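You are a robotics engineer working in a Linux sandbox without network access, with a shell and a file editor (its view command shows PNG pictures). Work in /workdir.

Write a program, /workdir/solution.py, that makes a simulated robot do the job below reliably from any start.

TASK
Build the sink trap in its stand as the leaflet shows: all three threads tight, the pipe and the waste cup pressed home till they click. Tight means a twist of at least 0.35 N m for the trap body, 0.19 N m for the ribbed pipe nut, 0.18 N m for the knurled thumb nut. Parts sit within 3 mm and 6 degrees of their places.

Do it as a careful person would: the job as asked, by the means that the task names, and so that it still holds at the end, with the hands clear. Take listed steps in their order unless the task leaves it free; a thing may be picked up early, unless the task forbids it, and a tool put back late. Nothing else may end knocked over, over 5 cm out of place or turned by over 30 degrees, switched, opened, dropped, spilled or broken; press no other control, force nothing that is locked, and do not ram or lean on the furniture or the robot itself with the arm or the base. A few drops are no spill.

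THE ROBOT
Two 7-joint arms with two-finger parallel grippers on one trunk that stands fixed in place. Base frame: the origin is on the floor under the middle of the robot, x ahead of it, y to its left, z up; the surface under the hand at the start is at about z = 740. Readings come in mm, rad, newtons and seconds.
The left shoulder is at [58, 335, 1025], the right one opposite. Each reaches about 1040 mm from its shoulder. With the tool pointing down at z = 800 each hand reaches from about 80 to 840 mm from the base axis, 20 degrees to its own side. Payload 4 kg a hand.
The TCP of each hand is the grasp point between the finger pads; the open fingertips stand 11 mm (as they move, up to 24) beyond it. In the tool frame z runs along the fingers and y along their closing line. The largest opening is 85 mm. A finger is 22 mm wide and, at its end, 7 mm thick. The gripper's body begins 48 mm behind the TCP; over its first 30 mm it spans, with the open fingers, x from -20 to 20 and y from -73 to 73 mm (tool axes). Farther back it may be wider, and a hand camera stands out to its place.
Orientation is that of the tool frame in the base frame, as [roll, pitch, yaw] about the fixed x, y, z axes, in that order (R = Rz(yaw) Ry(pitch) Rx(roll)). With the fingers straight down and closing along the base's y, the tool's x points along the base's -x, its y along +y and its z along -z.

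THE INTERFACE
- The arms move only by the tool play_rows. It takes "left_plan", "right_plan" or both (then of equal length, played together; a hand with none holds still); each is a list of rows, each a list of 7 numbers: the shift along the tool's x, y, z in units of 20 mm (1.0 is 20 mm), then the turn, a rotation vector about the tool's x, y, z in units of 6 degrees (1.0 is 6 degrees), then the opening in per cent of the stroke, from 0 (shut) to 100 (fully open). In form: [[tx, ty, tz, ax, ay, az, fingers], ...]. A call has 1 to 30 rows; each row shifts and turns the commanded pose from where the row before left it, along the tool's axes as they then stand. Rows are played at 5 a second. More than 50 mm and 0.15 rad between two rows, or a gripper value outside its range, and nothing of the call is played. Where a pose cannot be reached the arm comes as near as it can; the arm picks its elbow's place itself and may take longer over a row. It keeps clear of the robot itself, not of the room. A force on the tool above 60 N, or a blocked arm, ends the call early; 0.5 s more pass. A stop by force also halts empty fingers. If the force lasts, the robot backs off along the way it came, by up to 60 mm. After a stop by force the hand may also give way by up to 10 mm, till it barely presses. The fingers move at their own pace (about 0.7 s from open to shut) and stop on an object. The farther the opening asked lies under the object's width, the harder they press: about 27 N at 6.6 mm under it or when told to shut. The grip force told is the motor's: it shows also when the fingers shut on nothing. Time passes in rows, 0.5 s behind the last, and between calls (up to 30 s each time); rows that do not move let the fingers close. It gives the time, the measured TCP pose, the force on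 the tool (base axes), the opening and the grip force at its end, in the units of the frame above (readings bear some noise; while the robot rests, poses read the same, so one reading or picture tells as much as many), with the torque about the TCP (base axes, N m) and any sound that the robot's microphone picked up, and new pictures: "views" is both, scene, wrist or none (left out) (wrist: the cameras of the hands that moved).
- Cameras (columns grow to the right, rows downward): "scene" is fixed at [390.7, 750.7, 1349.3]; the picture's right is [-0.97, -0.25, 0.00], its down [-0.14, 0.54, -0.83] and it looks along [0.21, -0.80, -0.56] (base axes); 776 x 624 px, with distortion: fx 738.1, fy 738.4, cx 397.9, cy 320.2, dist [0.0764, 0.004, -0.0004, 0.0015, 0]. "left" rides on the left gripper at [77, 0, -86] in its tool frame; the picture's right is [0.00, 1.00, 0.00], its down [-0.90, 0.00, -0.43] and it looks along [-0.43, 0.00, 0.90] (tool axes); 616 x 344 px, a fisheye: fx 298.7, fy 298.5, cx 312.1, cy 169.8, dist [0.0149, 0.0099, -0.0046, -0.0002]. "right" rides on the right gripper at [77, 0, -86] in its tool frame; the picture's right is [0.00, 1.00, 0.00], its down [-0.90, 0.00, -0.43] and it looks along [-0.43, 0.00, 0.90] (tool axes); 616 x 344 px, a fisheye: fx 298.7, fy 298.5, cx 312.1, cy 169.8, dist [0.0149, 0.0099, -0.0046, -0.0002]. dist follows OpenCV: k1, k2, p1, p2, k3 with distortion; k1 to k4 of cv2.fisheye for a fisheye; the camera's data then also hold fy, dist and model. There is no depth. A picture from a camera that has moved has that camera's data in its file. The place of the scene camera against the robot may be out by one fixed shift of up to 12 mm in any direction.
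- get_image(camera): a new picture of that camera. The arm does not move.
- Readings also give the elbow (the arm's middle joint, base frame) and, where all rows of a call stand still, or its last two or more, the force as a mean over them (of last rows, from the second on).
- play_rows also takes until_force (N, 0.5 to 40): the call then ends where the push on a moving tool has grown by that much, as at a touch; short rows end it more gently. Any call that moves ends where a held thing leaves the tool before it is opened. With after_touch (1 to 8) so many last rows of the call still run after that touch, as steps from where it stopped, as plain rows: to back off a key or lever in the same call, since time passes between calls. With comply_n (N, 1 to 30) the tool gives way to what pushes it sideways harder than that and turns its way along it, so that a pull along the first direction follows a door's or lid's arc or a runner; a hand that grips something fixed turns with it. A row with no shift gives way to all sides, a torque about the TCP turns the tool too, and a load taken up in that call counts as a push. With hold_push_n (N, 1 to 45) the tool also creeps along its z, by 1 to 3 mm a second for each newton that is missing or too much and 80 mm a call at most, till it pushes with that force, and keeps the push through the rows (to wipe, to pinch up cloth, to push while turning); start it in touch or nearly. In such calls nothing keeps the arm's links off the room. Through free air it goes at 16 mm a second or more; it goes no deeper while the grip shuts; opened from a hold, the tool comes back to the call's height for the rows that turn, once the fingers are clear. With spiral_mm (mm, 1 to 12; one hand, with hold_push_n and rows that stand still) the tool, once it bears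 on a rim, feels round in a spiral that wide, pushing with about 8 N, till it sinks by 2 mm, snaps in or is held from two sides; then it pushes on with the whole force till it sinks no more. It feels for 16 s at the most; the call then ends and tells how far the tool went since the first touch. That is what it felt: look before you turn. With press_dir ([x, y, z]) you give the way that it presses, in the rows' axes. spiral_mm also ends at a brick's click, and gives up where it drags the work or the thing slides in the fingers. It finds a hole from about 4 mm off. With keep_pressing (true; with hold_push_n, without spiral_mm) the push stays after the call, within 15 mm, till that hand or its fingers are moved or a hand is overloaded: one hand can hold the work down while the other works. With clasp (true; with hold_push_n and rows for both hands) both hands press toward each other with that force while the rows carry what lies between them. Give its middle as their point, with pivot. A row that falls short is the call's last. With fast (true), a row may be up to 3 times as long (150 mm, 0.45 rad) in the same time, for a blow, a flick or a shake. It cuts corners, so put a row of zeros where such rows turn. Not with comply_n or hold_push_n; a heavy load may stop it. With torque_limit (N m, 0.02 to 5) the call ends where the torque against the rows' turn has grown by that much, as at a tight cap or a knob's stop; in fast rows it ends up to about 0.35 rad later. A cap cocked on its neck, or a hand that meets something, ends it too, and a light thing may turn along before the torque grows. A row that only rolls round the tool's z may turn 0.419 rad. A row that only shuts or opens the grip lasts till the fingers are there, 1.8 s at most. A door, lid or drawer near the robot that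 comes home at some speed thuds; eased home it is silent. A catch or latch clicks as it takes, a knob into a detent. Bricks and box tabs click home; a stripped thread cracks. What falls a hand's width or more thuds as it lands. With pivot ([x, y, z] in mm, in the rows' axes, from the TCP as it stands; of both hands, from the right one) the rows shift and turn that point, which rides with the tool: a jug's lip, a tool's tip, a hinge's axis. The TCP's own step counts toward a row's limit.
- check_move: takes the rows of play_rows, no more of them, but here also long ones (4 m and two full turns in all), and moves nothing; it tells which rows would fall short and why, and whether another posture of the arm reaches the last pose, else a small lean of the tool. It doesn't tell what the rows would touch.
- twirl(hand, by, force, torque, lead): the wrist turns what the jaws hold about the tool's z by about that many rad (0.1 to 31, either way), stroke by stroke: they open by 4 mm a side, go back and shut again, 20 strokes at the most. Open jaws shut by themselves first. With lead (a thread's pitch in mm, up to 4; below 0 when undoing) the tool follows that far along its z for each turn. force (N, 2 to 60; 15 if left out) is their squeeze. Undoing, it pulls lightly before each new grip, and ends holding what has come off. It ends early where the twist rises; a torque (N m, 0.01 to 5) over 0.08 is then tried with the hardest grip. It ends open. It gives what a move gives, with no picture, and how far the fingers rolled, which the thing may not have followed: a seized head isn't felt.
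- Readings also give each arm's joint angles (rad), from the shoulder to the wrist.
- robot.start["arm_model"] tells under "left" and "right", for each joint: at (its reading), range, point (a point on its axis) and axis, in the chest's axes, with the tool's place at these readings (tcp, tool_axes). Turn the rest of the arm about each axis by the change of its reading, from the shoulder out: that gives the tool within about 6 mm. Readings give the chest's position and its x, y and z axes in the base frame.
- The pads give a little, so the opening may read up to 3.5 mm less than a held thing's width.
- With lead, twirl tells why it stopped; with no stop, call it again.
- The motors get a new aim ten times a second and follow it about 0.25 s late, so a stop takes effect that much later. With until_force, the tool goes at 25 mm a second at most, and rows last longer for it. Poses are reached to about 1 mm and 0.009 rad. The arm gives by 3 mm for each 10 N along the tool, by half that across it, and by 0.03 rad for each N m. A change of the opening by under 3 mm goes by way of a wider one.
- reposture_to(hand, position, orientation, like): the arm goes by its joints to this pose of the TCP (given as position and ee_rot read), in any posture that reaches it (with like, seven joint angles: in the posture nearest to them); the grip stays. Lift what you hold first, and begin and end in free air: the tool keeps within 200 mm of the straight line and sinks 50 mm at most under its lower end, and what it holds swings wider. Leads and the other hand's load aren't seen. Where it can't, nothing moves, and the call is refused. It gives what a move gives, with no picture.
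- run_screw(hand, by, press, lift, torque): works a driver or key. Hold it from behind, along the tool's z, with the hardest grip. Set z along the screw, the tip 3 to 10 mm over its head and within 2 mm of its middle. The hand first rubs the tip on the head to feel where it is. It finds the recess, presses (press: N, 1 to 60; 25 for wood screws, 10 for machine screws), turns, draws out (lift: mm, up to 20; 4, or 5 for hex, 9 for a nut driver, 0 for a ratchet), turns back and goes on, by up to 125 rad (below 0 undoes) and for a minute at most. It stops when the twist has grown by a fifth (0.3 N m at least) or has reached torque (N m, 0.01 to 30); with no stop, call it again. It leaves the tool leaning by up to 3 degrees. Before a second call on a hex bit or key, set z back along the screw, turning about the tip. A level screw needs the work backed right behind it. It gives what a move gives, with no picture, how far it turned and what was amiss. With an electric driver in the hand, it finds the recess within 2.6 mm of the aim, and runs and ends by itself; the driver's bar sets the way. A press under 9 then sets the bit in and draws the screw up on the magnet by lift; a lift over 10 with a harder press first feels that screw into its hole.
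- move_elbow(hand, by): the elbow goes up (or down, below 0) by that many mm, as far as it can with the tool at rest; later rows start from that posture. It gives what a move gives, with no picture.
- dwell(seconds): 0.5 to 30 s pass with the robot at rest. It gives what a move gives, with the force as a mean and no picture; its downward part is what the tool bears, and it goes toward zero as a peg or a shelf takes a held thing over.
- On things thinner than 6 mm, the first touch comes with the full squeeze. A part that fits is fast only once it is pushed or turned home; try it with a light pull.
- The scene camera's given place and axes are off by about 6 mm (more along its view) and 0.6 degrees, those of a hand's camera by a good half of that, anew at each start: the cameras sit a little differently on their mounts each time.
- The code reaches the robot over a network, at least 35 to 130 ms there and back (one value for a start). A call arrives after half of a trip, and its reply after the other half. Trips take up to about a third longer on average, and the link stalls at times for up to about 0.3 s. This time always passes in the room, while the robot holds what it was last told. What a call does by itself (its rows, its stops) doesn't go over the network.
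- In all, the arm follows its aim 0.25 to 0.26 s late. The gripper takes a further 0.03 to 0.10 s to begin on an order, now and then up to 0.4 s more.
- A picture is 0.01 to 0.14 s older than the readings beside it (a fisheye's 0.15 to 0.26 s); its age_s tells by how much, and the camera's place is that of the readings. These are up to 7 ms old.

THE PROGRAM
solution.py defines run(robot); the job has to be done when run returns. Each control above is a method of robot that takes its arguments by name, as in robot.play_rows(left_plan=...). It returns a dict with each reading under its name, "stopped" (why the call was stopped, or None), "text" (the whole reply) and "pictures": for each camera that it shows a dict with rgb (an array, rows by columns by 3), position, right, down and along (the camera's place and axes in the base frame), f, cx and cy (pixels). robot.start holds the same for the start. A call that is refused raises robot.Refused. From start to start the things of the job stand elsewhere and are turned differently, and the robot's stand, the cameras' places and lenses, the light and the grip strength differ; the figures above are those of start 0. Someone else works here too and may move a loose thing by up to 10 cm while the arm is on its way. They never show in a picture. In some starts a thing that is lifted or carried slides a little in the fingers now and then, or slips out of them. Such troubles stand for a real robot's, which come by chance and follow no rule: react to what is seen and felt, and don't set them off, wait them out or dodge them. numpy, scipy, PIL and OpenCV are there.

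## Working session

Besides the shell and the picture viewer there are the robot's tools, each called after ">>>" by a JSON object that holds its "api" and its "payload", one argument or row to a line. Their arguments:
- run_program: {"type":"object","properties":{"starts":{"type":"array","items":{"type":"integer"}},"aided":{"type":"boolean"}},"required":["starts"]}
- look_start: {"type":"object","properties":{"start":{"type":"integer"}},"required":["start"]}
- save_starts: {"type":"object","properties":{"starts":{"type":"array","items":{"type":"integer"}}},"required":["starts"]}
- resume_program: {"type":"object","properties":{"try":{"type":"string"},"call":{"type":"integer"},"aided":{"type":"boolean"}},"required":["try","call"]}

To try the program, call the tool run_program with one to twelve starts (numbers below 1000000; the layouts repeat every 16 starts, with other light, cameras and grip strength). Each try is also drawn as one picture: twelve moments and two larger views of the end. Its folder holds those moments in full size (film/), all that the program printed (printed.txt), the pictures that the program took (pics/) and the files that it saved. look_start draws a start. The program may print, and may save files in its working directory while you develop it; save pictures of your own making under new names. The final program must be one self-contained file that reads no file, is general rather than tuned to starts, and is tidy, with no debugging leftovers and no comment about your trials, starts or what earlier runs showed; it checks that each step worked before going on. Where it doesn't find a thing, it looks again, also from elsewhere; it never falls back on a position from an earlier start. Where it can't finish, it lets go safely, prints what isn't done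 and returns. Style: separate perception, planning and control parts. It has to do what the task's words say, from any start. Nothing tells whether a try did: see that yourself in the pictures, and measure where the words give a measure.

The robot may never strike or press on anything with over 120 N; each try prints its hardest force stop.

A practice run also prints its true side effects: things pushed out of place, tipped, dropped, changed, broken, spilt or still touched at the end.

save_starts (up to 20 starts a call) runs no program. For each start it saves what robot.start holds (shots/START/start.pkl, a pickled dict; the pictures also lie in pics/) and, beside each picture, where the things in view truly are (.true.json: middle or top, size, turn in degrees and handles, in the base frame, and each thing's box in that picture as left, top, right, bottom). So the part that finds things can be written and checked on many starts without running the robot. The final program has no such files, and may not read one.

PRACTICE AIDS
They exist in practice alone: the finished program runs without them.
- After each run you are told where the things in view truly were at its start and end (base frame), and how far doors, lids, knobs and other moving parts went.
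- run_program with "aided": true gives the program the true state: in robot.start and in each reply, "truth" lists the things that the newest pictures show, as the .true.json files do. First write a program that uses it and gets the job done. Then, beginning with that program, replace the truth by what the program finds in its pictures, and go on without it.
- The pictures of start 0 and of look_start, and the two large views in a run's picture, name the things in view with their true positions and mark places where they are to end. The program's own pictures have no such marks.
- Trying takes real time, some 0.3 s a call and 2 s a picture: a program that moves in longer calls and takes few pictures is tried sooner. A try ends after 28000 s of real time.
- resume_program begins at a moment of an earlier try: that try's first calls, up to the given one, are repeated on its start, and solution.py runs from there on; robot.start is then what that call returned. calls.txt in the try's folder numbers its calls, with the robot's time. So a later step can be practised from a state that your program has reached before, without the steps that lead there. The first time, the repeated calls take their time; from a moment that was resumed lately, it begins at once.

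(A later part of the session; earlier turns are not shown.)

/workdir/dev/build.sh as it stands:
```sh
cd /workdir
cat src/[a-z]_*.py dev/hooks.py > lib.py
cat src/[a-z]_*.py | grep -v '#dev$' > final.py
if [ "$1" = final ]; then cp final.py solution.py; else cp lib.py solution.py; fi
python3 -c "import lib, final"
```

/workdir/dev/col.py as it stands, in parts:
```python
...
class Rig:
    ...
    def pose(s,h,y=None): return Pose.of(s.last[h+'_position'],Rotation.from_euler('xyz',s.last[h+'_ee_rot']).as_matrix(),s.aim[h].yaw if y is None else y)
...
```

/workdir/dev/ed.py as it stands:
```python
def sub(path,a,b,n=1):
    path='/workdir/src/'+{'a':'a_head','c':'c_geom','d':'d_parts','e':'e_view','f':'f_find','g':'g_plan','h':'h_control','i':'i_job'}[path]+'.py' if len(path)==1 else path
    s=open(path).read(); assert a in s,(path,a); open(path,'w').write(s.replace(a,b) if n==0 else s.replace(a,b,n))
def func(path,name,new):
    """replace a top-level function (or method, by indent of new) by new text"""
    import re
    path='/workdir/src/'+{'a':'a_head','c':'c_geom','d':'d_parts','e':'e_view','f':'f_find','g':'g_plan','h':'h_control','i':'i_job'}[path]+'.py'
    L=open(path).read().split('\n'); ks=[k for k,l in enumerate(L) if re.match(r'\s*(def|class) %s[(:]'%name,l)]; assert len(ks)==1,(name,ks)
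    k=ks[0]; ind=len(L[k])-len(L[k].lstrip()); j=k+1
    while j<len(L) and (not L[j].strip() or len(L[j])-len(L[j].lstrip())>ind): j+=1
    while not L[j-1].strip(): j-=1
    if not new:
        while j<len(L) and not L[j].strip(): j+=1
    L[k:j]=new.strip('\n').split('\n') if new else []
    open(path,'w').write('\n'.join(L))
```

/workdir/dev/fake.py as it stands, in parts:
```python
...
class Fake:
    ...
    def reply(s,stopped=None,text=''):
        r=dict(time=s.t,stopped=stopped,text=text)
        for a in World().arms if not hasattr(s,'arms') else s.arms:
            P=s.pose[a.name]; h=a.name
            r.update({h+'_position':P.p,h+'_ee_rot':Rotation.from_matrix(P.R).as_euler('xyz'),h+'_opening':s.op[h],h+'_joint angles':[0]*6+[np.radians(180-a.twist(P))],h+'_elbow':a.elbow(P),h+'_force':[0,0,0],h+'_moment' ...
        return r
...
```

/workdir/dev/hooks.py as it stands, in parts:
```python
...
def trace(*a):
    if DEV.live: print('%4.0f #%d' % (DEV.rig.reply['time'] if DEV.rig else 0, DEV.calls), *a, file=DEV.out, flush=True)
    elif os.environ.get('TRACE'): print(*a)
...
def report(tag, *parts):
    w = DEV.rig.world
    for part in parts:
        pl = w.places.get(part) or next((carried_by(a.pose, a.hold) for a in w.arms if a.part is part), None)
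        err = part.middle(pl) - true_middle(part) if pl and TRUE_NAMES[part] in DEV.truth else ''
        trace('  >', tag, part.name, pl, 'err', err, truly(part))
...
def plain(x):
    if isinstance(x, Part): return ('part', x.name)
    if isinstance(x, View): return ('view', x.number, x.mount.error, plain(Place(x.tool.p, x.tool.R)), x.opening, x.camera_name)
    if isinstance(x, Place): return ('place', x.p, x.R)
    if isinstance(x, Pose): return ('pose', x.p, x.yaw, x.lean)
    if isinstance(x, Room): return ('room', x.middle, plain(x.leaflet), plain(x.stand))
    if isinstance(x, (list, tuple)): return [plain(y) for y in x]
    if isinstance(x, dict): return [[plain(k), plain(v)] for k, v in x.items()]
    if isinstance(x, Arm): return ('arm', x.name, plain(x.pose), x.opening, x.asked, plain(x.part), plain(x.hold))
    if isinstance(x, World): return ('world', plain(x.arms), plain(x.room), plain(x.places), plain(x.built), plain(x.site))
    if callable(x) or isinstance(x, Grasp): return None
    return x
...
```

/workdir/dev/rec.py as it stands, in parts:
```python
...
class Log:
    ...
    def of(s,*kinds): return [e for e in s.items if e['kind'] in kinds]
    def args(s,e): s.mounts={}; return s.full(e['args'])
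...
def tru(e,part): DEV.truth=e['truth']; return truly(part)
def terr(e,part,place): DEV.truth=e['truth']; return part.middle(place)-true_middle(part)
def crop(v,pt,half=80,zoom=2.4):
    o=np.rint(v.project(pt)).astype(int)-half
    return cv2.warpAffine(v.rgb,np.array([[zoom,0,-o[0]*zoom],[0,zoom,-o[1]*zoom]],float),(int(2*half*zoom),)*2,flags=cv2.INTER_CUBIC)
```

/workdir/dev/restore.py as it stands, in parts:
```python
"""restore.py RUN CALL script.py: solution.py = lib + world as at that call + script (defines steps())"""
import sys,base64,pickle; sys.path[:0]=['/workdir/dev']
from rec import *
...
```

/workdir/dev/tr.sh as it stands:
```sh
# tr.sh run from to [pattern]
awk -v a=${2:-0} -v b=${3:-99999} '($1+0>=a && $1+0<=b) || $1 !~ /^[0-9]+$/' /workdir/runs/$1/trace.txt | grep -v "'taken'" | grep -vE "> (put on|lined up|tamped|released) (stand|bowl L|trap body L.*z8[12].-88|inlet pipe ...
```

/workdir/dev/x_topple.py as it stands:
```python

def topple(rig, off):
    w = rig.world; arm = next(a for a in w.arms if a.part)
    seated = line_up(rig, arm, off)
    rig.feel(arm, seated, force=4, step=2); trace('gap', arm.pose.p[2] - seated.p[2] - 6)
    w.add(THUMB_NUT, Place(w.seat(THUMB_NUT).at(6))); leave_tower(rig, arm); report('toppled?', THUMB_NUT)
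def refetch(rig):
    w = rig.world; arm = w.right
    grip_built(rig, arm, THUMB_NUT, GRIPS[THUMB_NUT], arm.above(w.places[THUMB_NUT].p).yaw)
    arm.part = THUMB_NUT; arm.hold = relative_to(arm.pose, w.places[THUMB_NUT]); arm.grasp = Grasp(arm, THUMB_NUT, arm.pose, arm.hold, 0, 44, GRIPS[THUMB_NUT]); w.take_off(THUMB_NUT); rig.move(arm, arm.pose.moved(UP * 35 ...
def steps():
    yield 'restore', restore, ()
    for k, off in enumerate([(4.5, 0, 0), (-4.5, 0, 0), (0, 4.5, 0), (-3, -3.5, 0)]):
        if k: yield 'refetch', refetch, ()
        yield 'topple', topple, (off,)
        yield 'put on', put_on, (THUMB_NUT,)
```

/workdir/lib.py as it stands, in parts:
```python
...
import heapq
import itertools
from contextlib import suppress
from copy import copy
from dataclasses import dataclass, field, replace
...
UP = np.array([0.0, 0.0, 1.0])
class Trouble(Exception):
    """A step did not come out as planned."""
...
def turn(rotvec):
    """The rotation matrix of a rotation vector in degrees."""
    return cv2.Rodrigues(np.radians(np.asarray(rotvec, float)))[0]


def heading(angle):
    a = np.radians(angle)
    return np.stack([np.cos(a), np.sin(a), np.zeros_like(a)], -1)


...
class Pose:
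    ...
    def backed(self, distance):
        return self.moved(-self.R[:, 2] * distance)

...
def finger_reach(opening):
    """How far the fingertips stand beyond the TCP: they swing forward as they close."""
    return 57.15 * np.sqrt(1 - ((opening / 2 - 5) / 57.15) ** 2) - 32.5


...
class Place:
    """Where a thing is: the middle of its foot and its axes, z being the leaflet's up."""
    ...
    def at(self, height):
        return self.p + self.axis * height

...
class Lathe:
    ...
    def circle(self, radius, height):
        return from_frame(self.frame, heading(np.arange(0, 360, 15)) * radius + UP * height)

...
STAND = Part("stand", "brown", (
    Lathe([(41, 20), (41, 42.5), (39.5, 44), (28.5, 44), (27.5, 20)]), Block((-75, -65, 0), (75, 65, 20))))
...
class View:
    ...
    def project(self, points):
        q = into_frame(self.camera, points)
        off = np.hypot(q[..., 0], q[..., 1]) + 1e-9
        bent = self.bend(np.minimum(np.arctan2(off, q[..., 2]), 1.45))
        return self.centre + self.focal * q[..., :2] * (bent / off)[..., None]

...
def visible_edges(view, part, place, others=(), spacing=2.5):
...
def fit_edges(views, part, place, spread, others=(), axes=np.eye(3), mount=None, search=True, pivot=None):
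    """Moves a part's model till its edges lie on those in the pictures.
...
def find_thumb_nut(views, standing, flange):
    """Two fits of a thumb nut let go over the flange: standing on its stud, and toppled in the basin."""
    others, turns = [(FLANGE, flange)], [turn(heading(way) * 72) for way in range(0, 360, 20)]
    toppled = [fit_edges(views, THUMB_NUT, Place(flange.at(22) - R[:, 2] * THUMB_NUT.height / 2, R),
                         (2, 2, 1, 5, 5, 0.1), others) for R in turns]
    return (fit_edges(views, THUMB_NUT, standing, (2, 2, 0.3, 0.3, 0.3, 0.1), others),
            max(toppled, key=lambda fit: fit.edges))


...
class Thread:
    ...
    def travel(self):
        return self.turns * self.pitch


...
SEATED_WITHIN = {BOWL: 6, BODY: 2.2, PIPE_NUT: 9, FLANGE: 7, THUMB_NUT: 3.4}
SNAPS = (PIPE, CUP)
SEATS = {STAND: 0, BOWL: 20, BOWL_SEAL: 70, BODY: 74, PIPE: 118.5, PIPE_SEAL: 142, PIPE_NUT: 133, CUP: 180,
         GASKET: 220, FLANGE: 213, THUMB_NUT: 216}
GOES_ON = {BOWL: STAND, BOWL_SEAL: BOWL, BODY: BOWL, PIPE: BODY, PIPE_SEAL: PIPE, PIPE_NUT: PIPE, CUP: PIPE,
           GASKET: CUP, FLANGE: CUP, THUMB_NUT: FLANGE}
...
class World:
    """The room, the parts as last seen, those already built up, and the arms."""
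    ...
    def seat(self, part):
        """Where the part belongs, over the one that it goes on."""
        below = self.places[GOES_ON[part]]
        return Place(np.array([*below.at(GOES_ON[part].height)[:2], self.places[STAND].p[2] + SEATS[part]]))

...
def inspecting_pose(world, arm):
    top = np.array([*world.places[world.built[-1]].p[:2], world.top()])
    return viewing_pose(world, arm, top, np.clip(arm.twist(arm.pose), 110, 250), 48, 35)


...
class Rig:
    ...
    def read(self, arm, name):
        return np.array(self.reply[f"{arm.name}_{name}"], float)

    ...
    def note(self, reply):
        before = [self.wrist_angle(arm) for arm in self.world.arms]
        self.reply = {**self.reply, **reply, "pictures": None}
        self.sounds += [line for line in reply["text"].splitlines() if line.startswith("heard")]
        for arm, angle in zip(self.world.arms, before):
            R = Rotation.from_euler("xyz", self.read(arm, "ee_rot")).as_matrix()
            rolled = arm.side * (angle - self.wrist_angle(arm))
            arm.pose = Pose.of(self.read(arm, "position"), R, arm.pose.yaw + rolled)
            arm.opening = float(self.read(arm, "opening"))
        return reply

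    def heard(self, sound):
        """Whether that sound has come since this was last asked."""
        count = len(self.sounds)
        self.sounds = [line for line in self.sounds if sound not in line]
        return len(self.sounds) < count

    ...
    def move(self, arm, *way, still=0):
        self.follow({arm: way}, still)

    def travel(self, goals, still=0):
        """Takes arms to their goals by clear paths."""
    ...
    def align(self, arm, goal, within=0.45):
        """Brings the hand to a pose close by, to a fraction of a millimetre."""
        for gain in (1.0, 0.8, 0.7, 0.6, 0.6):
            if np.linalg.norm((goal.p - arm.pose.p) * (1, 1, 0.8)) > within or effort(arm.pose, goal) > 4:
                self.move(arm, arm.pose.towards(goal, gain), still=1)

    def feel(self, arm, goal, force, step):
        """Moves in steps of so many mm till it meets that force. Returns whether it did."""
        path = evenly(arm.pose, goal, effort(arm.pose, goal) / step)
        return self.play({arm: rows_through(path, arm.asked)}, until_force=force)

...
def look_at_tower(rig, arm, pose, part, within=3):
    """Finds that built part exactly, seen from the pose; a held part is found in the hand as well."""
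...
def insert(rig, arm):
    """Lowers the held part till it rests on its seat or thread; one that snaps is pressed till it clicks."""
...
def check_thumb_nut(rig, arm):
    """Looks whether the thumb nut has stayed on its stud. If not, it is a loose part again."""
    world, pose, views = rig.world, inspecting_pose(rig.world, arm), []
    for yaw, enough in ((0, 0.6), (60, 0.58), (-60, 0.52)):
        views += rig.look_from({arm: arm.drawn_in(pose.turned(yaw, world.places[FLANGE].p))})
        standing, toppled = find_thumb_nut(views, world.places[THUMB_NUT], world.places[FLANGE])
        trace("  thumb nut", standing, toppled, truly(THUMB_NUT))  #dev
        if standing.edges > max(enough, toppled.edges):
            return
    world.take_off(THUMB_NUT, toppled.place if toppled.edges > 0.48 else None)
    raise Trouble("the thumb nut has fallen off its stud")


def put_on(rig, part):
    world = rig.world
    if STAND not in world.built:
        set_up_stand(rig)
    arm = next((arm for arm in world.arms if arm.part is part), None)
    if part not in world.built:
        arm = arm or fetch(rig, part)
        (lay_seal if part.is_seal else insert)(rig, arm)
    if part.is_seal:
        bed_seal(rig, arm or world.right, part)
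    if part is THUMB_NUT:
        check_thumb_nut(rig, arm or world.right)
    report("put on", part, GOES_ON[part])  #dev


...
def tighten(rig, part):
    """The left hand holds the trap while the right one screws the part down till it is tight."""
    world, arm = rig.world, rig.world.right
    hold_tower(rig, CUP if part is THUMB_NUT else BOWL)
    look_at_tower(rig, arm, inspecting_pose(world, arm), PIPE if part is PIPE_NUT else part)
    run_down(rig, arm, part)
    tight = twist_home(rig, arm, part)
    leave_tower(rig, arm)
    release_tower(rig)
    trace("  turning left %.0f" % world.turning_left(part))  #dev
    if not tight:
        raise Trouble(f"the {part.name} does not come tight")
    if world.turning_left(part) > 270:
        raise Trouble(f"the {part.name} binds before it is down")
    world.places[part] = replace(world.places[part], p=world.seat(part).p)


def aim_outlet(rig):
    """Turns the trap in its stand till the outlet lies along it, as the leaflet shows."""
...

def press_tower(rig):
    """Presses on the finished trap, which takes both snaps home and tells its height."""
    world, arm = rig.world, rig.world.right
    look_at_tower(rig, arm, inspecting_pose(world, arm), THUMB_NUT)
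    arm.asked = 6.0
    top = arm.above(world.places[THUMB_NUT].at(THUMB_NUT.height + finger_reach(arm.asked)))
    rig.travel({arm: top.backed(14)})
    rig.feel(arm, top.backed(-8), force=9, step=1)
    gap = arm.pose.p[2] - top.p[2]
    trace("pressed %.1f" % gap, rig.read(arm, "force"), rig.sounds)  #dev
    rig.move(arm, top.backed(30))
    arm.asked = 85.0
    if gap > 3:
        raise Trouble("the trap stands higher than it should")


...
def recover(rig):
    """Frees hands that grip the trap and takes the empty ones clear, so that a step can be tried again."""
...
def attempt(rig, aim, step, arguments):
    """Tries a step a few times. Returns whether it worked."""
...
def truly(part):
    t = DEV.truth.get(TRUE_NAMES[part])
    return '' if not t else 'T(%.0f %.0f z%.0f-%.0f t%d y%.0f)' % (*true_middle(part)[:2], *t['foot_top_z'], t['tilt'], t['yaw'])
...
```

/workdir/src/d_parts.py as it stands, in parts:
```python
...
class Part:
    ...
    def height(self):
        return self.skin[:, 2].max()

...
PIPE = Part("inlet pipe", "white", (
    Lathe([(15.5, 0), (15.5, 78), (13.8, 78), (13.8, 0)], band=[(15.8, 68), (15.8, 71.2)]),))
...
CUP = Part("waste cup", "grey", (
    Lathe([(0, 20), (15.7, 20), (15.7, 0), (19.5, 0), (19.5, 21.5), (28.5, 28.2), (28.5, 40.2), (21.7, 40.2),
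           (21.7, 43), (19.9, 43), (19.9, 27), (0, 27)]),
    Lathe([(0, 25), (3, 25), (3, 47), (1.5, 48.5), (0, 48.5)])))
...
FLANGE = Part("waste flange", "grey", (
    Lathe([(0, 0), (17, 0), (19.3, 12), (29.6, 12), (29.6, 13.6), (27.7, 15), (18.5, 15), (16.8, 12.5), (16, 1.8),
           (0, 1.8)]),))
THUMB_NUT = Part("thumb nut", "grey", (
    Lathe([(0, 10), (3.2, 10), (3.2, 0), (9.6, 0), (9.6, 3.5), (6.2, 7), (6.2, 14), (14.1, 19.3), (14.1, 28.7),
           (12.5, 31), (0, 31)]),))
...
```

```bash
cd /workdir; cat > w/e5.py <<'EOF'
import sys; sys.path.insert(0,'/workdir/dev')
from ed import *
sub('/workdir/dev/hooks.py',"    if isinstance(x, Place): return ('place'","    if isinstance(x, Fit): return [plain(x.place), x.edges]\n    if isinstance(x, Place): return ('place'")
sub('h','''self.sounds += [line for line in reply["text"].splitlines() if line.startswith("heard")]''',
'''self.sounds += [word for line in reply["text"].splitlines() if line.startswith("heard")
                        for word in re.findall(r"\\w+", line)]''')
sub('h','self.sounds = [line for line in self.sounds if sound not in line]','self.sounds = [word for word in self.sounds if word != sound]')
sub('a','import itertools\n','import itertools\nimport re\n')
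func('i','press_tower','''
def press_tower(rig, arm=None):
    """Presses on top of the trap, which takes the snaps home and tells its height."""
    world, arm = rig.world, arm or rig.world.right
    part = [part for part in world.built if part in PRESSING_OPENINGS][-1]
    for _ in range(3):
        rig.heard("pop")
        look_at_tower(rig, arm, inspecting_pose(world, arm), part)
        arm.asked = PRESSING_OPENINGS[part]
        top = replace(arm.pose, p=np.array([*world.places[part].p[:2], world.top() + finger_reach(arm.asked)]))
        rig.travel({arm: top.backed(14)})
        rig.align(arm, top.backed(14))
        rig.feel(arm, top.backed(-14), force=9, step=1)
        gap = arm.pose.p[2] - top.p[2]
        trace("pressed %.1f" % gap, rig.read(arm, "force"), rig.sounds)  #dev
        rig.move(arm, top.backed(30))
        arm.asked = 85.0
        if gap < 3 and not rig.heard("pop"):
            return
    raise Trouble("the snaps do not stay home")
''')
sub('g','SNAPS = (PIPE, CUP)\n','SNAPS = (PIPE, CUP)\nPRESSING_OPENINGS = {PIPE: 22.0, CUP: 38.0, FLANGE: 42.0, THUMB_NUT: 6.0}\n')
sub('i','''    report("put on", part, GOES_ON[part])  #dev
''','''    if rig.heard("pop") and PIPE in world.built:
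        press_tower(rig, arm)
    report("put on", part, GOES_ON[part])  #dev
''')
sub('i','''    world.places[part] = replace(world.places[part], p=world.seat(part).p)
''','''    world.places[part] = replace(world.places[part], p=world.seat(part).p)
    if rig.heard("pop") and PIPE in world.built:
        press_tower(rig, arm)
''')
sub('f','''    others, turns = [(FLANGE, flange)], [turn(heading(way) * 72) for way in range(0, 360, 20)]
    toppled = [fit_edges(views, THUMB_NUT, Place(flange.at(22) - R[:, 2] * THUMB_NUT.height / 2, R),
                         (2, 2, 1, 5, 5, 0.1), others) for R in turns]
    return (fit_edges(views, THUMB_NUT, standing, (2, 2, 0.3, 0.3, 0.3, 0.1), others),
            max(toppled, key=lambda fit: fit.edges))
''','''    others, toppled = [(FLANGE, flange)], []
    for way, out in itertools.product(range(0, 360, 20), (1, 7, 13)):
        R = turn(heading(way + 90) * 72)
        guess = Place(flange.at(22) + heading(way) * out - R[:, 2] * THUMB_NUT.height / 2, R)
        toppled.append(fit_edges(views, THUMB_NUT, guess, (2, 2, 1, 5, 5, 0.1), others))
    return (fit_edges(views, THUMB_NUT, standing, (2, 2, 0.3, 0.3, 0.3, 0.1), others),
            max(toppled, key=lambda fit: fit.edges))
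''')
EOF
python3 w/e5.py; sh dev/build.sh; cat runs/050_start100/trace.txt | head -12 | cut -c1-200; python3 dev/restore.py 048_start100 455 dev/x_topple.py
```

```text
 831 #0 == restore
 831 #0 == topple
 833 #2   in hand thumb nut [-0.2  0.3 -0.4] [-0.  -0.3  0. ] edges 0.70 -> 0.70
 833 #2   upright waste flange [-0.1 -0.1 -0. ] yaw 0.0 edges 0.77
 833 #2   > tower waste flange L([559.6  -1.3 960. ] t0.0 y30) err [-0.4 -1.3  0.5] T(560 0 z960-975 t0 y-72)
 838 #5   > lined up thumb nut L([556.   -3.7 982.5] t0.1 y30) err [-1.  -0.8 -0. ] T(557 -3 z982-1014 t2 y99)
 838 #5   > lined up waste flange L([559.6  -1.3 960. ] t0.0 y30) err [-0.4 -1.3  0.5] T(560 0 z960-975 t0 y-72)
 840 #6 gap 6.369042941131056
 842 #8   > toppled? thumb nut L([559.6  -1.3 969. ] t0.0 y0) err [12.6  4.7  1.5] T(547 -6 z961-1005 t46 y106)
 842 #8 == put on
 843 #10 Traceback (most recent call last):
  File "solution.py", line 2454, in run
[('left', None), ('right', 'thumb nut')] ['stand', 'bowl', 'bowl seal', 'trap body', 'inlet pipe', 'pipe seal', 'pipe nut', 'waste cup', 'sink gasket', 'waste flange']
```

>>> {"api": "resume_program", "payload": {
  "try": "048_start100",
  "call": 455,
  "aided": true
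}}

```text
start 100: the program ran to its end; ended at 1255 s after 277 calls; force stops 0; side effects: none; picture: runs/051_start100/film.png
truly, at the start (base frame, mm): trap stand middle [559.0, -164.0, 769.0], turned 84.0 degrees; trap bowl middle [720.0, -40.0, 778.0], turned 6.0 degrees; bowl seal middle [657.0, 128.0, 756.0], turned -91.0 degrees; pipe seal middle [693.0, -183.0, 757.0], turned -91.0 degrees; sink gasket middle [597.0, -302.0, 756.0], turned -91.0 degrees; steel waste flange middle [467.0, -339.0, 754.0], turned -104.0 degrees; trap body middle [540.0, 193.0, 781.0], turned -22.0 degrees; inlet pipe middle [710.0, 230.0, 786.0], turned -153.0 degrees; ribbed pipe nut middle [435.0, 28.0, 754.0], turned 168.0 degrees; waste cup middle [705.0, -390.0, 771.0], turned -22.0 degrees; knurled thumb nut middle [541.0, -368.0, 762.0], turned 70.0 degrees; green drying board middle [605.0, -32.0, 747.0], turned -91.0 degrees
truly, at the end (base frame, mm): trap stand middle [561.0, -1.0, 769.0], turned 90.0 degrees; trap bowl middle [560.0, -1.0, 798.0], turned -28.0 degrees; bowl seal middle [560.0, -1.0, 819.0], turned -163.0 degrees; sink gasket middle [560.0, -1.0, 970.0], turned -59.0 degrees; steel waste flange middle [560.0, 0.0, 967.0], turned -72.0 degrees; trap body middle [562.0, -11.0, 855.0], turned -77.0 degrees; inlet pipe middle [560.0, -1.0, 904.0], turned -168.0 degrees; ribbed pipe nut middle [560.0, -1.0, 890.0], turned 124.0 degrees; waste cup middle [560.0, -1.0, 951.0], turned -37.0 degrees; knurled thumb nut middle [543.0, -4.0, 982.0], turned 96.0 degrees; linen tray middle [570.0, 690.0, 754.0], turned -90.0 degrees
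While trying to put on: the thumb nut has fallen off its stud.
While trying to put on: the thumb nut is nowhere to be seen.
While trying to put on: the thumb nut is nowhere to be seen.
While trying to put on: the thumb nut is nowhere to be seen.
While trying to put on: the thumb nut is nowhere to be seen.
While trying to put on: the thumb nut is nowhere to be seen.
While trying to put on: the thumb nut is nowhere to be seen.
Not done: put on; refetch; topple; put on; refetch; topple; put on; refetch; topple; put on
time 1255.3 cpu 49 calls 277 pics 112 MB 198
```

```bash
cd /workdir; W=260 sh dev/tr.sh 051_start100
```

```text
 831 #0 == restore
 831 #0 == topple
 833 #2 in hand thumb nut [-0.1 0.1 -0.2] [0. -0.1 -0.] edges 0.74 -> 0.74
 833 #2 upright waste flange [-0. 0.1 -0.] yaw 0.0 edges 0.76
 833 #2 > tower waste flange L([559.7 -1.1 960.] t0.0 y30) err [-0.3 -1.1 0.5] T(560 0 z960-975 t0 y-72)
 839 #8 > lined up thumb nut L([556.5 -2.5 982.3] t0.2 y30) err [-0.5 -0.4 -0.2] T(557 -2 z982-1014 t1 y99)
 839 #8 > lined up waste flange L([559.7 -1.1 960.] t0.0 y30) err [-0.3 -1.1 0.5] T(560 0 z960-975 t0 y-72)
 841 #9 gap 6.2
 843 #11 > toppled? thumb nut L([559.7 -1.1 969.] t0.0 y0) err [16.7 2.9 2.5] T(543 -4 z961-1003 t47 y96)
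 843 #11 == put on
 844 #13 thumb nut Fit(place=L([564.9 -0.9 969.] t0.0 y0), edges=np.float64(0.5)) Fit(place=L([558.2 13.9 976.6] t70.1 y7), edges=np.float64(0.4)) T(543 -4 z961-1003 t47 y96)
 848 #15 thumb nut Fit(place=L([564.8 -0.9 969.] t0.0 y0), edges=np.float64(0.4)) Fit(place=L([560.5 -7.7 976.9] t71.1 y7), edges=np.float64(0.4)) T(543 -4 z961-1003 t47 y96)
 856 #17 thumb nut Fit(place=L([565.1 -3.3 969.] t0.0 y-0), edges=np.float64(0.3)) Fit(place=L([558. -16.4 975.9] t67.3 y-6), edges=np.float64(0.4)) T(543 -4 z961-1003 t47 y96)
 856 #17 PRINT While trying to put on: the thumb nut has fallen off its stud.
 869 #23 == put on
 892 #39 found thumb nut L([875.2 188.5 747.9] t77.1 y-165) a259 s0.59 e0.26
 921 #58 found thumb nut L([827.2 -219.3 746.7] t77.9 y169) a108 s0.22 e0.29
 921 #58 found thumb nut L([827.2 -219.3 746.7] t77.9 y169) a108 s0.22 e0.29
 921 #58 > located thumb nut None err T(543 -4 z961-1003 t47 y96)
 921 #58 PRINT While trying to put on: the thumb nut is nowhere to be seen.
 931 #63 == put on
 954 #80 found thumb nut L([859.2 185.2 739.8] t2.5 y0) a253 s0.65 e0.25
 983 #100 found thumb nut L([823.2 187.7 748.7] t76.9 y2) a335 s0.46 e0.31
 983 #100 found thumb nut L([823.2 187.7 748.7] t76.9 y2) a335 s0.46 e0.31
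 983 #100 > located thumb nut None err T(543 -4 z961-1003 t47 y96)
 983 #100 PRINT While trying to put on: the thumb nut is nowhere to be seen.
 993 #105 == put on
1010 #116 elbow left [-45.4 -174.9 52.5] -> [-0.8 -38.4 5.2] room 842
1015 #120 elbow right [-114. 120.4 48.3] -> [-14.3 19.7 0.3] room 335
1023 #125 found thumb nut L([861.2 185.9 739.6] t4.9 y0) a279 s0.60 e0.26
1052 #144 found thumb nut L([909.6 -185.9 770.5] t179.1 y180) a975 s0.99 e0.32
1052 #144 found thumb nut L([909.6 -185.9 770.5] t179.1 y180) a975 s0.99 e0.32
1052 #144 > located thumb nut None err T(543 -4 z961-1003 t47 y96)
1052 #144 PRINT While trying to put on: the thumb nut is nowhere to be seen.
1062 #149 == put on
1085 #165 found thumb nut L([863. 164.2 751.8] t80.2 y94) a253 s0.62 e0.27
1114 #184 found thumb nut L([207.9 472.8 750.4] t78.4 y72) a406 s0.25 e0.11
1114 #184 found thumb nut L([207.9 472.8 750.4] t78.4 y72) a406 s0.25 e0.11
1114 #184 > located thumb nut None err T(543 -4 z961-1003 t47 y96)
1114 #184 PRINT While trying to put on: the thumb nut is nowhere to be seen.
1124 #189 == put on
1147 #206 found thumb nut L([892.1 -208.5 749.6] t78.2 y-170) a373 s0.79 e0.24
1176 #226 found thumb nut L([920.8 -173.8 768.4] t170.5 y-180) a904 s1.00 e0.29
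1176 #226 found thumb nut L([920.8 -173.8 768.4] t170.5 y-180) a904 s1.00 e0.29
1176 #226 > located thumb nut None err T(543 -4 z961-1003 t47 y96)
1176 #226 PRINT While trying to put on: the thumb nut is nowhere to be seen.
1187 #231 == put on
1202 #242 elbow left [-52. -178.7 60.] -> [-7.2 -70.4 9.3] room 836
1214 #251 found thumb nut L([874.9 188.6 748.3] t76.3 y-165) a289 s0.61 e0.26
1246 #272 found thumb nut L([850.6 187. 741.7] t1.5 y-0) a624 s0.70 e0.29
1246 #272 found thumb nut L([850.6 187. 741.7] t1.5 y-0) a624 s0.70 e0.29
1246 #272 > located thumb nut None err T(543 -4 z961-1003 t47 y96)
1246 #272 PRINT While trying to put on: the thumb nut is nowhere to be seen.
1255 #277 == take the hands clear
1255 #277 PRINT Not done: put on; refetch; topple; put on; refetch; topple; put on; refetch; topple; put on
```

```bash
cd /workdir; cat > w/e6.py <<'EOF'
import sys; sys.path.insert(0,'/workdir/dev')
from ed import *
sub('f','''    for way, out in itertools.product(range(0, 360, 20), (1, 7, 13)):
        R = turn(heading(way + 90) * 72)
''','''    for way, (tilt, out) in itertools.product(range(0, 360, 20), [(73, 1), (60, 8), (47, 15)]):
        R = turn(heading(way + 90) * tilt)
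''')
sub('f','(2, 2, 1, 5, 5, 0.1), others))','(2.5, 2.5, 1, 6, 6, 0.1), others))')
sub('i','trace("  thumb nut", standing, toppled, truly(THUMB_NUT))','trace("  thumb nut", "e %.2f" % standing.edges, toppled.place, "e %.2f" % toppled.edges, truly(THUMB_NUT))')
sub('/workdir/dev/x_topple.py',"def steps():","_att = attempt\ndef attempt(rig, aim, step, arguments):\n    for _ in range(3):\n        try:\n            trace('==', aim); step(rig, *arguments); return True\n        except (Trouble, rig.robot.Refused) as trouble:\n            print(f'{aim}: {trouble}.'); recover(rig)\n            if 'nowhere' in str(trouble): return False\ndef steps():")
EOF
python3 w/e6.py; sh dev/build.sh; cat > w/v6.py <<'EOF'
import sys; sys.path.insert(0,'/workdir/dev')
from rec import *
L=Log(sys.argv[1]); ims=[]
for e in L.of('find_thumb_nut'):
    a=L.args(e); t=time.time(); s,f=find_thumb_nut(*a); print(e['call'],'%.2f %.2f'%(s.edges,f.edges),f.place,terr(e,THUMB_NUT,f.place),tru(e,THUMB_NUT),'%.1fs'%(time.time()-t))
    v=a[0][-1]; c=a[2].at(20); im=crop(v,c,70,3); o=np.rint(v.project(c))-70
    for q in visible_edges(v,THUMB_NUT,f.place,spacing=1.2).pixels: cv2.circle(im,tuple(np.int32((q-o)*3)),1,(255,0,0),-1)
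    ims.append(im)
cv2.imwrite('w/o.png',np.hstack(ims[:4])[...,::-1])
EOF
OMP_NUM_THREADS=1 python3 w/v6.py 051_start100
```

```text
13 0.54 0.76 L([553.6  -3.3 970.9] t44.1 y-7) [-0.1 -0.6  0.1] T(543 -4 z961-1003 t47 y96) 0.7s
15 0.42 0.74 L([553.7  -3.2 971. ] t44.6 y-7) [-0.1 -0.5  0. ] T(543 -4 z961-1003 t47 y96) 1.4s
17 0.38 0.73 L([553.5  -3.3 970.5] t44.5 y-7) [-0.3 -0.7 -0.5] T(543 -4 z961-1003 t47 y96) 3.6s
```

View /workdir/w/o.png

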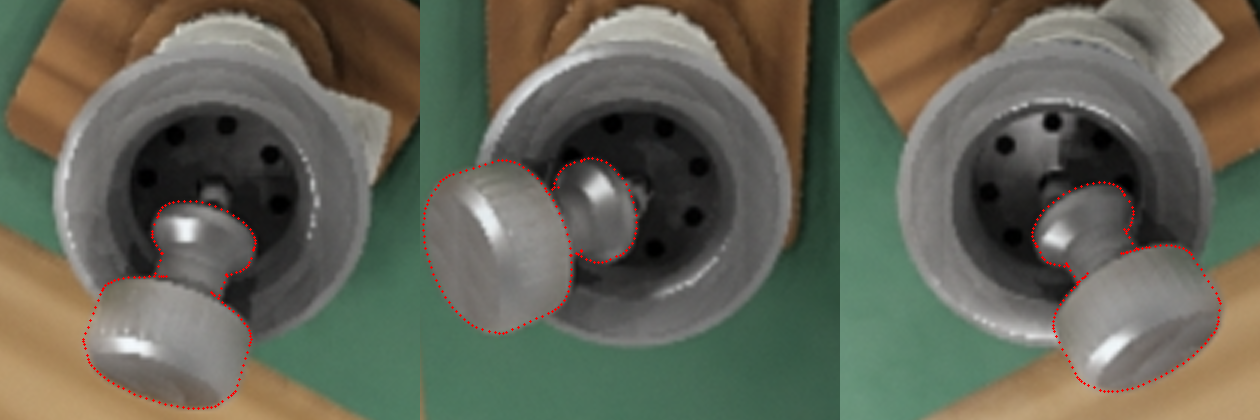

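```bash
cd /workdir; python3 dev/restore.py 048_start100 455 dev/x_topple.py
```

```text
[('left', None), ('right', 'thumb nut')] ['stand', 'bowl', 'bowl seal', 'trap body', 'inlet pipe', 'pipe seal', 'pipe nut', 'waste cup', 'sink gasket', 'waste flange']
```

>>> {"api": "resume_program", "payload": {
  "try": "048_start100",
  "call": 455,
  "aided": true
}}

```text
start 100: the program ran to its end; ended at 1156 s after 202 calls; force stops 0; side effects: none; picture: runs/052_start100/film.png
truly, at the start (base frame, mm): trap stand middle [559.0, -164.0, 769.0], turned 84.0 degrees; trap bowl middle [720.0, -40.0, 778.0], turned 6.0 degrees; bowl seal middle [657.0, 128.0, 756.0], turned -91.0 degrees; pipe seal middle [693.0, -183.0, 757.0], turned -91.0 degrees; sink gasket middle [597.0, -302.0, 756.0], turned -91.0 degrees; steel waste flange middle [467.0, -339.0, 754.0], turned -104.0 degrees; trap body middle [540.0, 193.0, 781.0], turned -22.0 degrees; inlet pipe middle [710.0, 230.0, 786.0], turned -153.0 degrees; ribbed pipe nut middle [435.0, 28.0, 754.0], turned 168.0 degrees; waste cup middle [705.0, -390.0, 771.0], turned -22.0 degrees; knurled thumb nut middle [541.0, -368.0, 762.0], turned 70.0 degrees; green drying board middle [605.0, -32.0, 747.0], turned -91.0 degrees
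truly, at the end (base frame, mm): trap stand middle [560.0, -1.0, 769.0], turned 90.0 degrees; trap bowl middle [560.0, 0.0, 798.0], turned -28.0 degrees; bowl seal middle [560.0, -1.0, 819.0], turned -163.0 degrees; steel waste flange middle [560.0, -1.0, 967.0], turned -71.0 degrees; trap body middle [562.0, -10.0, 855.0], turned -77.0 degrees; inlet pipe middle [560.0, 0.0, 904.0], turned -168.0 degrees; ribbed pipe nut middle [560.0, 0.0, 890.0], turned 124.0 degrees; waste cup middle [560.0, 0.0, 951.0], turned -37.0 degrees; knurled thumb nut middle [560.0, 0.0, 984.0], turned -140.0 degrees; linen tray middle [570.0, 690.0, 754.0], turned -90.0 degrees
put on: the thumb nut has fallen off its stud.
refetch: a hand did not get to its goal.
put on: the thumb nut has fallen off its stud.
put on: the thumb nut has fallen off its stud.
The trap is built.
time 1155.9 cpu 49 calls 202 pics 30 MB 134
```

```bash
cd /workdir; W=220 sh dev/tr.sh 052_start100 | grep -v "lined up\|> tower\|upright\|first touch\|put on waste"
```

```text
 831 #0 == restore
 831 #0 == topple
 833 #2 in hand thumb nut [-0.1 0.1 -0.2] [0. -0.1 -0.] edges 0.74 -> 0.74
 839 #7 gap 6.4
 841 #9 > toppled? thumb nut L([559.7 -1.1 969.] t0.0 y0) err [12.7 5.9 1.5] T(547 -7 z961-1006 t47 y107)
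 841 #9 == put on
 842 #11 thumb nut e 0.51 L([556.1 -3.1 971.] t44.6 y-9) e 0.79 T(547 -7 z961-1006 t47 y107)
 847 #13 thumb nut e 0.42 L([556.5 -3. 971.4] t45.4 y-11) e 0.78 T(547 -7 z961-1006 t47 y107)
 854 #15 thumb nut e 0.39 L([556.4 -3. 971.1] t45.2 y-11) e 0.78 T(547 -7 z961-1006 t47 y107)
 854 #15 PRINT put on: the thumb nut has fallen off its stud.
 867 #21 == put on
 867 #22 grasp thumb nut ('left', P([530.3 -14.4 1000.6] y187 l[39. 17.]), 3, 44.5)
 874 #26 again thumb nut L([556.9 -2.5 973.1] t46.9 y-12) a0 s0.00 e0.72
 874 #26 > close thumb nut L([556.9 -2.5 973.1] t46.9 y-12) err [-0.5 0. 0.7] T(547 -7 z961-1006 t47 y107)
 880 #30 gripped thumb nut 28.1 26.0 [0. -0. 0.6] [0.6 -0.4 -0.4]
 881 #31 > lifted thumb nut L([556.8 -2.1 1006.8] t47.1 y-12) err [-0.6 0.3 -0.7] T(547 -7 z995-1040 t47 y107)
 886 #33 in hand thumb nut [0.5 0.6 0.9] [-0.4 0.8 0.] edges 0.51 -> 0.51
 896 #40 inserted thumb nut gap -0.7 [-0.1 1.5 1.4] []
 899 #44 thumb nut e 0.65 L([567.1 -2.6 973.5] t56.8 y14) e 0.45 T(560 0 z969-1000 t0 y26)
 899 #44 > put on thumb nut L([559.7 -1. 969.] t0.0 y-80) err [-0.3 -1. 0.5] T(560 0 z969-1000 t0 y26)
 899 #44 == refetch
 904 #45 ! ['right hand out of reach, approached as far as the arm can: row 12 (row 12: the arm would meet the other arm; short by 15.0 mm and 0.017 rad)']
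 904 #45 travel fell short [('right', P([564. -78. 1041.1] y-151 l[-0. 2.]), P([559.7 -1. 1036.] y-146 l[0. 0.]))]
 905 #46 ! ['right hand out of reach, approached as far as the arm can: row 1 (row 1: the arm would meet the other arm; short by 23.0 mm and 0.035 rad)']
 905 #46 travel fell short [('right', P([564.1 -78.1 1041.4] y-151 l[-0. 3.]), P([559.7 -1. 1036.] y-146 l[0. 0.]))]
 906 #47 ! ['right hand out of reach, approached as far as the arm can: row 1 (row 1: the arm would meet the other arm; short by 23.0 mm and 0.035 rad)']
 906 #47 travel fell short [('right', P([564.1 -78.1 1041.5] y-151 l[-0. 3.]), P([559.7 -1. 1036.] y-146 l[0. 0.]))]
 906 #47 PRINT refetch: a hand did not get to its goal.
 918 #54 == refetch
 926 #58 shut 27.6 26.1 [0.1 0.1 0.4] [-0.1 0. 0.] []
 927 #59 == topple
 928 #61 in hand thumb nut [0.2 0.4 1.] [-0.1 0.1 0.] edges 0.69 -> 0.69
 932 #63 gap 5.5
 934 #65 > toppled? thumb nut L([560.1 -1.8 969.] t0.0 y0) err [-14.9 -10.8 2.5] T(575 9 z960-1004 t47 y19)
 934 #65 == put on
 935 #67 thumb nut e 0.43 L([565.1 1.4 971.4] t46.5 y-7) e 0.74 T(575 9 z960-1004 t47 y19)
 939 #69 thumb nut e 0.35 L([564.7 1.9 971.] t46.4 y-6) e 0.80 T(575 9 z960-1004 t47 y19)
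 946 #71 thumb nut e 0.33 L([564.7 2. 970.9] t46.3 y-5) e 0.80 T(575 9 z960-1004 t47 y19)
 946 #71 PRINT put on: the thumb nut has fallen off its stud.
 960 #77 == put on
 960 #77 grasp thumb nut None
 960 #78 grasp thumb nut ('left', P([580.9 14.1 1004.] y203 l[-4. -10.]), 38, 44.5)
 969 #82 again thumb nut L([564.4 1.9 971.3] t46.5 y-6) a0 s0.00 e0.88
 969 #82 > close thumb nut L([564.4 1.9 971.3] t46.5 y-6) err [-1. -1.3 0.] T(575 9 z960-1004 t47 y19)
 978 #87 gripped thumb nut 28.0 25.1 [-0.3 -0. 0.3] [-0.1 -0.5 0.3]
 979 #88 > lifted thumb nut L([563.1 2. 1005.2] t46.7 y-6) err [-1.2 -0.2 -0.1] T(574 8 z994-1038 t47 y19)
 979 #89 set down thumb nut P([404.7 110.7 777.5] y240 l[19. 33.])
 983 #91 in hand thumb nut [-4.9 -0.3 -3.2] [0.1 -16.3 -0.] edges 0.49 -> 0.63
 983 #92 set down thumb nut P([417.4 133.4 775.1] y60 l[-27. -47.])
 999 #96 elbow left [45.3 -266.7 281.4] -> [4.4 -20.7 -1.3] room 579
1001 #97 touched [-0.9 0.4 -0.8]
1004 #99 > set down thumb nut L([409.2 120.4 740.] t0.0 y-136) err [3.2 5.4 -0.5] T(406 115 z740-771 t0 y-116)
1004 #99 grasp thumb nut ('right', P([409.2 120.4 781.] y-135 l[0. 0.]), 0, 44.5)
1015 #104 again thumb nut L([406.2 115. 741.9] t0.1 y-136) a1210 s0.67 e0.70
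1015 #104 > close thumb nut L([405.5 114.4 740.] t0.0 y-136) err [-0.5 -0.6 -0.5] T(406 115 z740-771 t0 y-116)
1026 #112 gripped thumb nut 28.2 25.5 [-0. -0.3 0.6] [0. -0.2 -0.5]
1027 #113 > lifted thumb nut L([405.4 114.2 774.5] t0.4 y-136) err [-0.7 -0.8 0.] T(406 115 z775-806 t0 y-116)
1030 #115 in hand thumb nut [-0.2 0.3 0.5] [0. -0.6 -0.] edges 0.70 -> 0.70
1039 #122 inserted thumb nut gap -0.7 [0.9 -0.4 0.4] []
1042 #126 thumb nut e 0.89 L([558.8 14.3 977.4] t73.1 y7) e 0.41 T(561 0 z969-1000 t0 y-131)
1042 #126 > put on thumb nut L([560.2 -1.5 969.] t0.0 y-151) err [-0.8 -1.5 0.5] T(561 0 z969-1000 t0 y-131)
1042 #126 == refetch
1049 #130 shut 28.0 25.9 [0.3 -0.8 0.4] [-0. -0. 0.] []
1050 #131 == topple
1051 #133 in hand thumb nut [0. 0.1 0.9] [0.1 -0.3 -0.] edges 0.71 -> 0.71
1060 #140 gap 5.4
1062 #142 > toppled? thumb nut L([559.7 -1.6 969.] t0.0 y0) err [-6.3 11.4 1.5] T(566 -13 z959-1008 t47 y-141)
1062 #142 == put on
1063 #144 thumb nut e 0.39 L([560.8 -3.2 971.1] t45.5 y2) e 0.83 T(566 -13 z959-1008 t47 y-141)
1067 #146 thumb nut e 0.36 L([560.8 -3.2 971.4] t45.4 y2) e 0.80 T(566 -13 z959-1008 t47 y-141)
1074 #148 thumb nut e 0.36 L([560.7 -3.2 971.2] t45.9 y2) e 0.78 T(566 -13 z959-1008 t47 y-141)
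1074 #148 PRINT put on: the thumb nut has fallen off its stud.
1088 #154 == put on
1088 #155 grasp thumb nut ('right', P([571.1 -30.8 999.7] y-146 l[-16. 43.]), 0, 44.5)
1095 #159 again thumb nut L([560.9 -3.3 972.6] t48.1 y3) a20 s0.10 e0.78
1095 #159 > close thumb nut L([560.9 -3.3 972.6] t48.1 y3) err [-0.9 -1. -0.] T(566 -13 z959-1008 t47 y-141)
1105 #165 gripped thumb nut 28.2 25.7 [-0.1 -0.2 -0.1] [0.2 0.3 0.]
1106 #166 > lifted thumb nut L([560. -3.9 1006.3] t48.4 y3) err [-0.7 -0.7 0.6] T(565 -14 z992-1040 t47 y-138)
1109 #168 in hand thumb nut [-0.8 0.1 1.5] [-0. -2.3 0.] edges 0.72 -> 0.72
1116 #172 ! ['heard: pop']
1116 #172 inserted thumb nut gap -0.9 [-0.4 0.3 0.7] ['heard', 'pop']
1119 #176 thumb nut e 0.83 L([567.7 -3.2 973.5] t57.1 y1) e 0.43 T(561 -1 z969-1000 t0 y-137)
1131 #183 ! ['heard: snap']
1131 #183 pressed -0.8 [-0.7 0.2 0.] ['heard', 'heard', 'snap']
1132 #184 > put on thumb nut L([560.3 -2.2 969.] t0.0 y-9) err [-0.7 -1.2 0.5] T(561 -1 z969-1000 t0 y-137)
1132 #184 == refetch
1136 #187 shut 27.7 25.9 [-0.3 0.4 -0.1] [0. -0. -0.] ['heard', 'heard', 'snap']
1137 #188 == topple
1139 #190 in hand thumb nut [0.4 0.4 0.6] [-0.2 0.7 0.] edges 0.31 -> 0.31
1148 #197 gap 0.1
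1150 #199 > toppled? thumb nut L([559.9 -1.7 969.] t0.0 y0) err [-0.1 -1.7 0.5] T(560 0 z969-1000 t0 y-140)
1150 #199 == put on
1152 #201 thumb nut e 0.90 L([566.2 11.6 977.7] t74.0 y-21) e 0.42 T(560 0 z969-1000 t0 y-140)
1152 #201 > put on thumb nut L([559.9 -1.7 969.] t0.0 y0) err [-0.1 -1.7 0.5] T(560 0 z969-1000 t0 y-140)
1152 #201 == take the hands clear
1156 #202 PRINT The trap is built.
```

```bash
cd /workdir; cat >> dev/x_drop.py <<'EOF'
World.seat = lambda s, part: Place(s.places[STAND].p + UP * SEATS[part])
EOF
sh dev/build.sh; cat lib.py dev/x_drop.py > solution.py; python3 -c "import solution"
```

```text
(no output)
```

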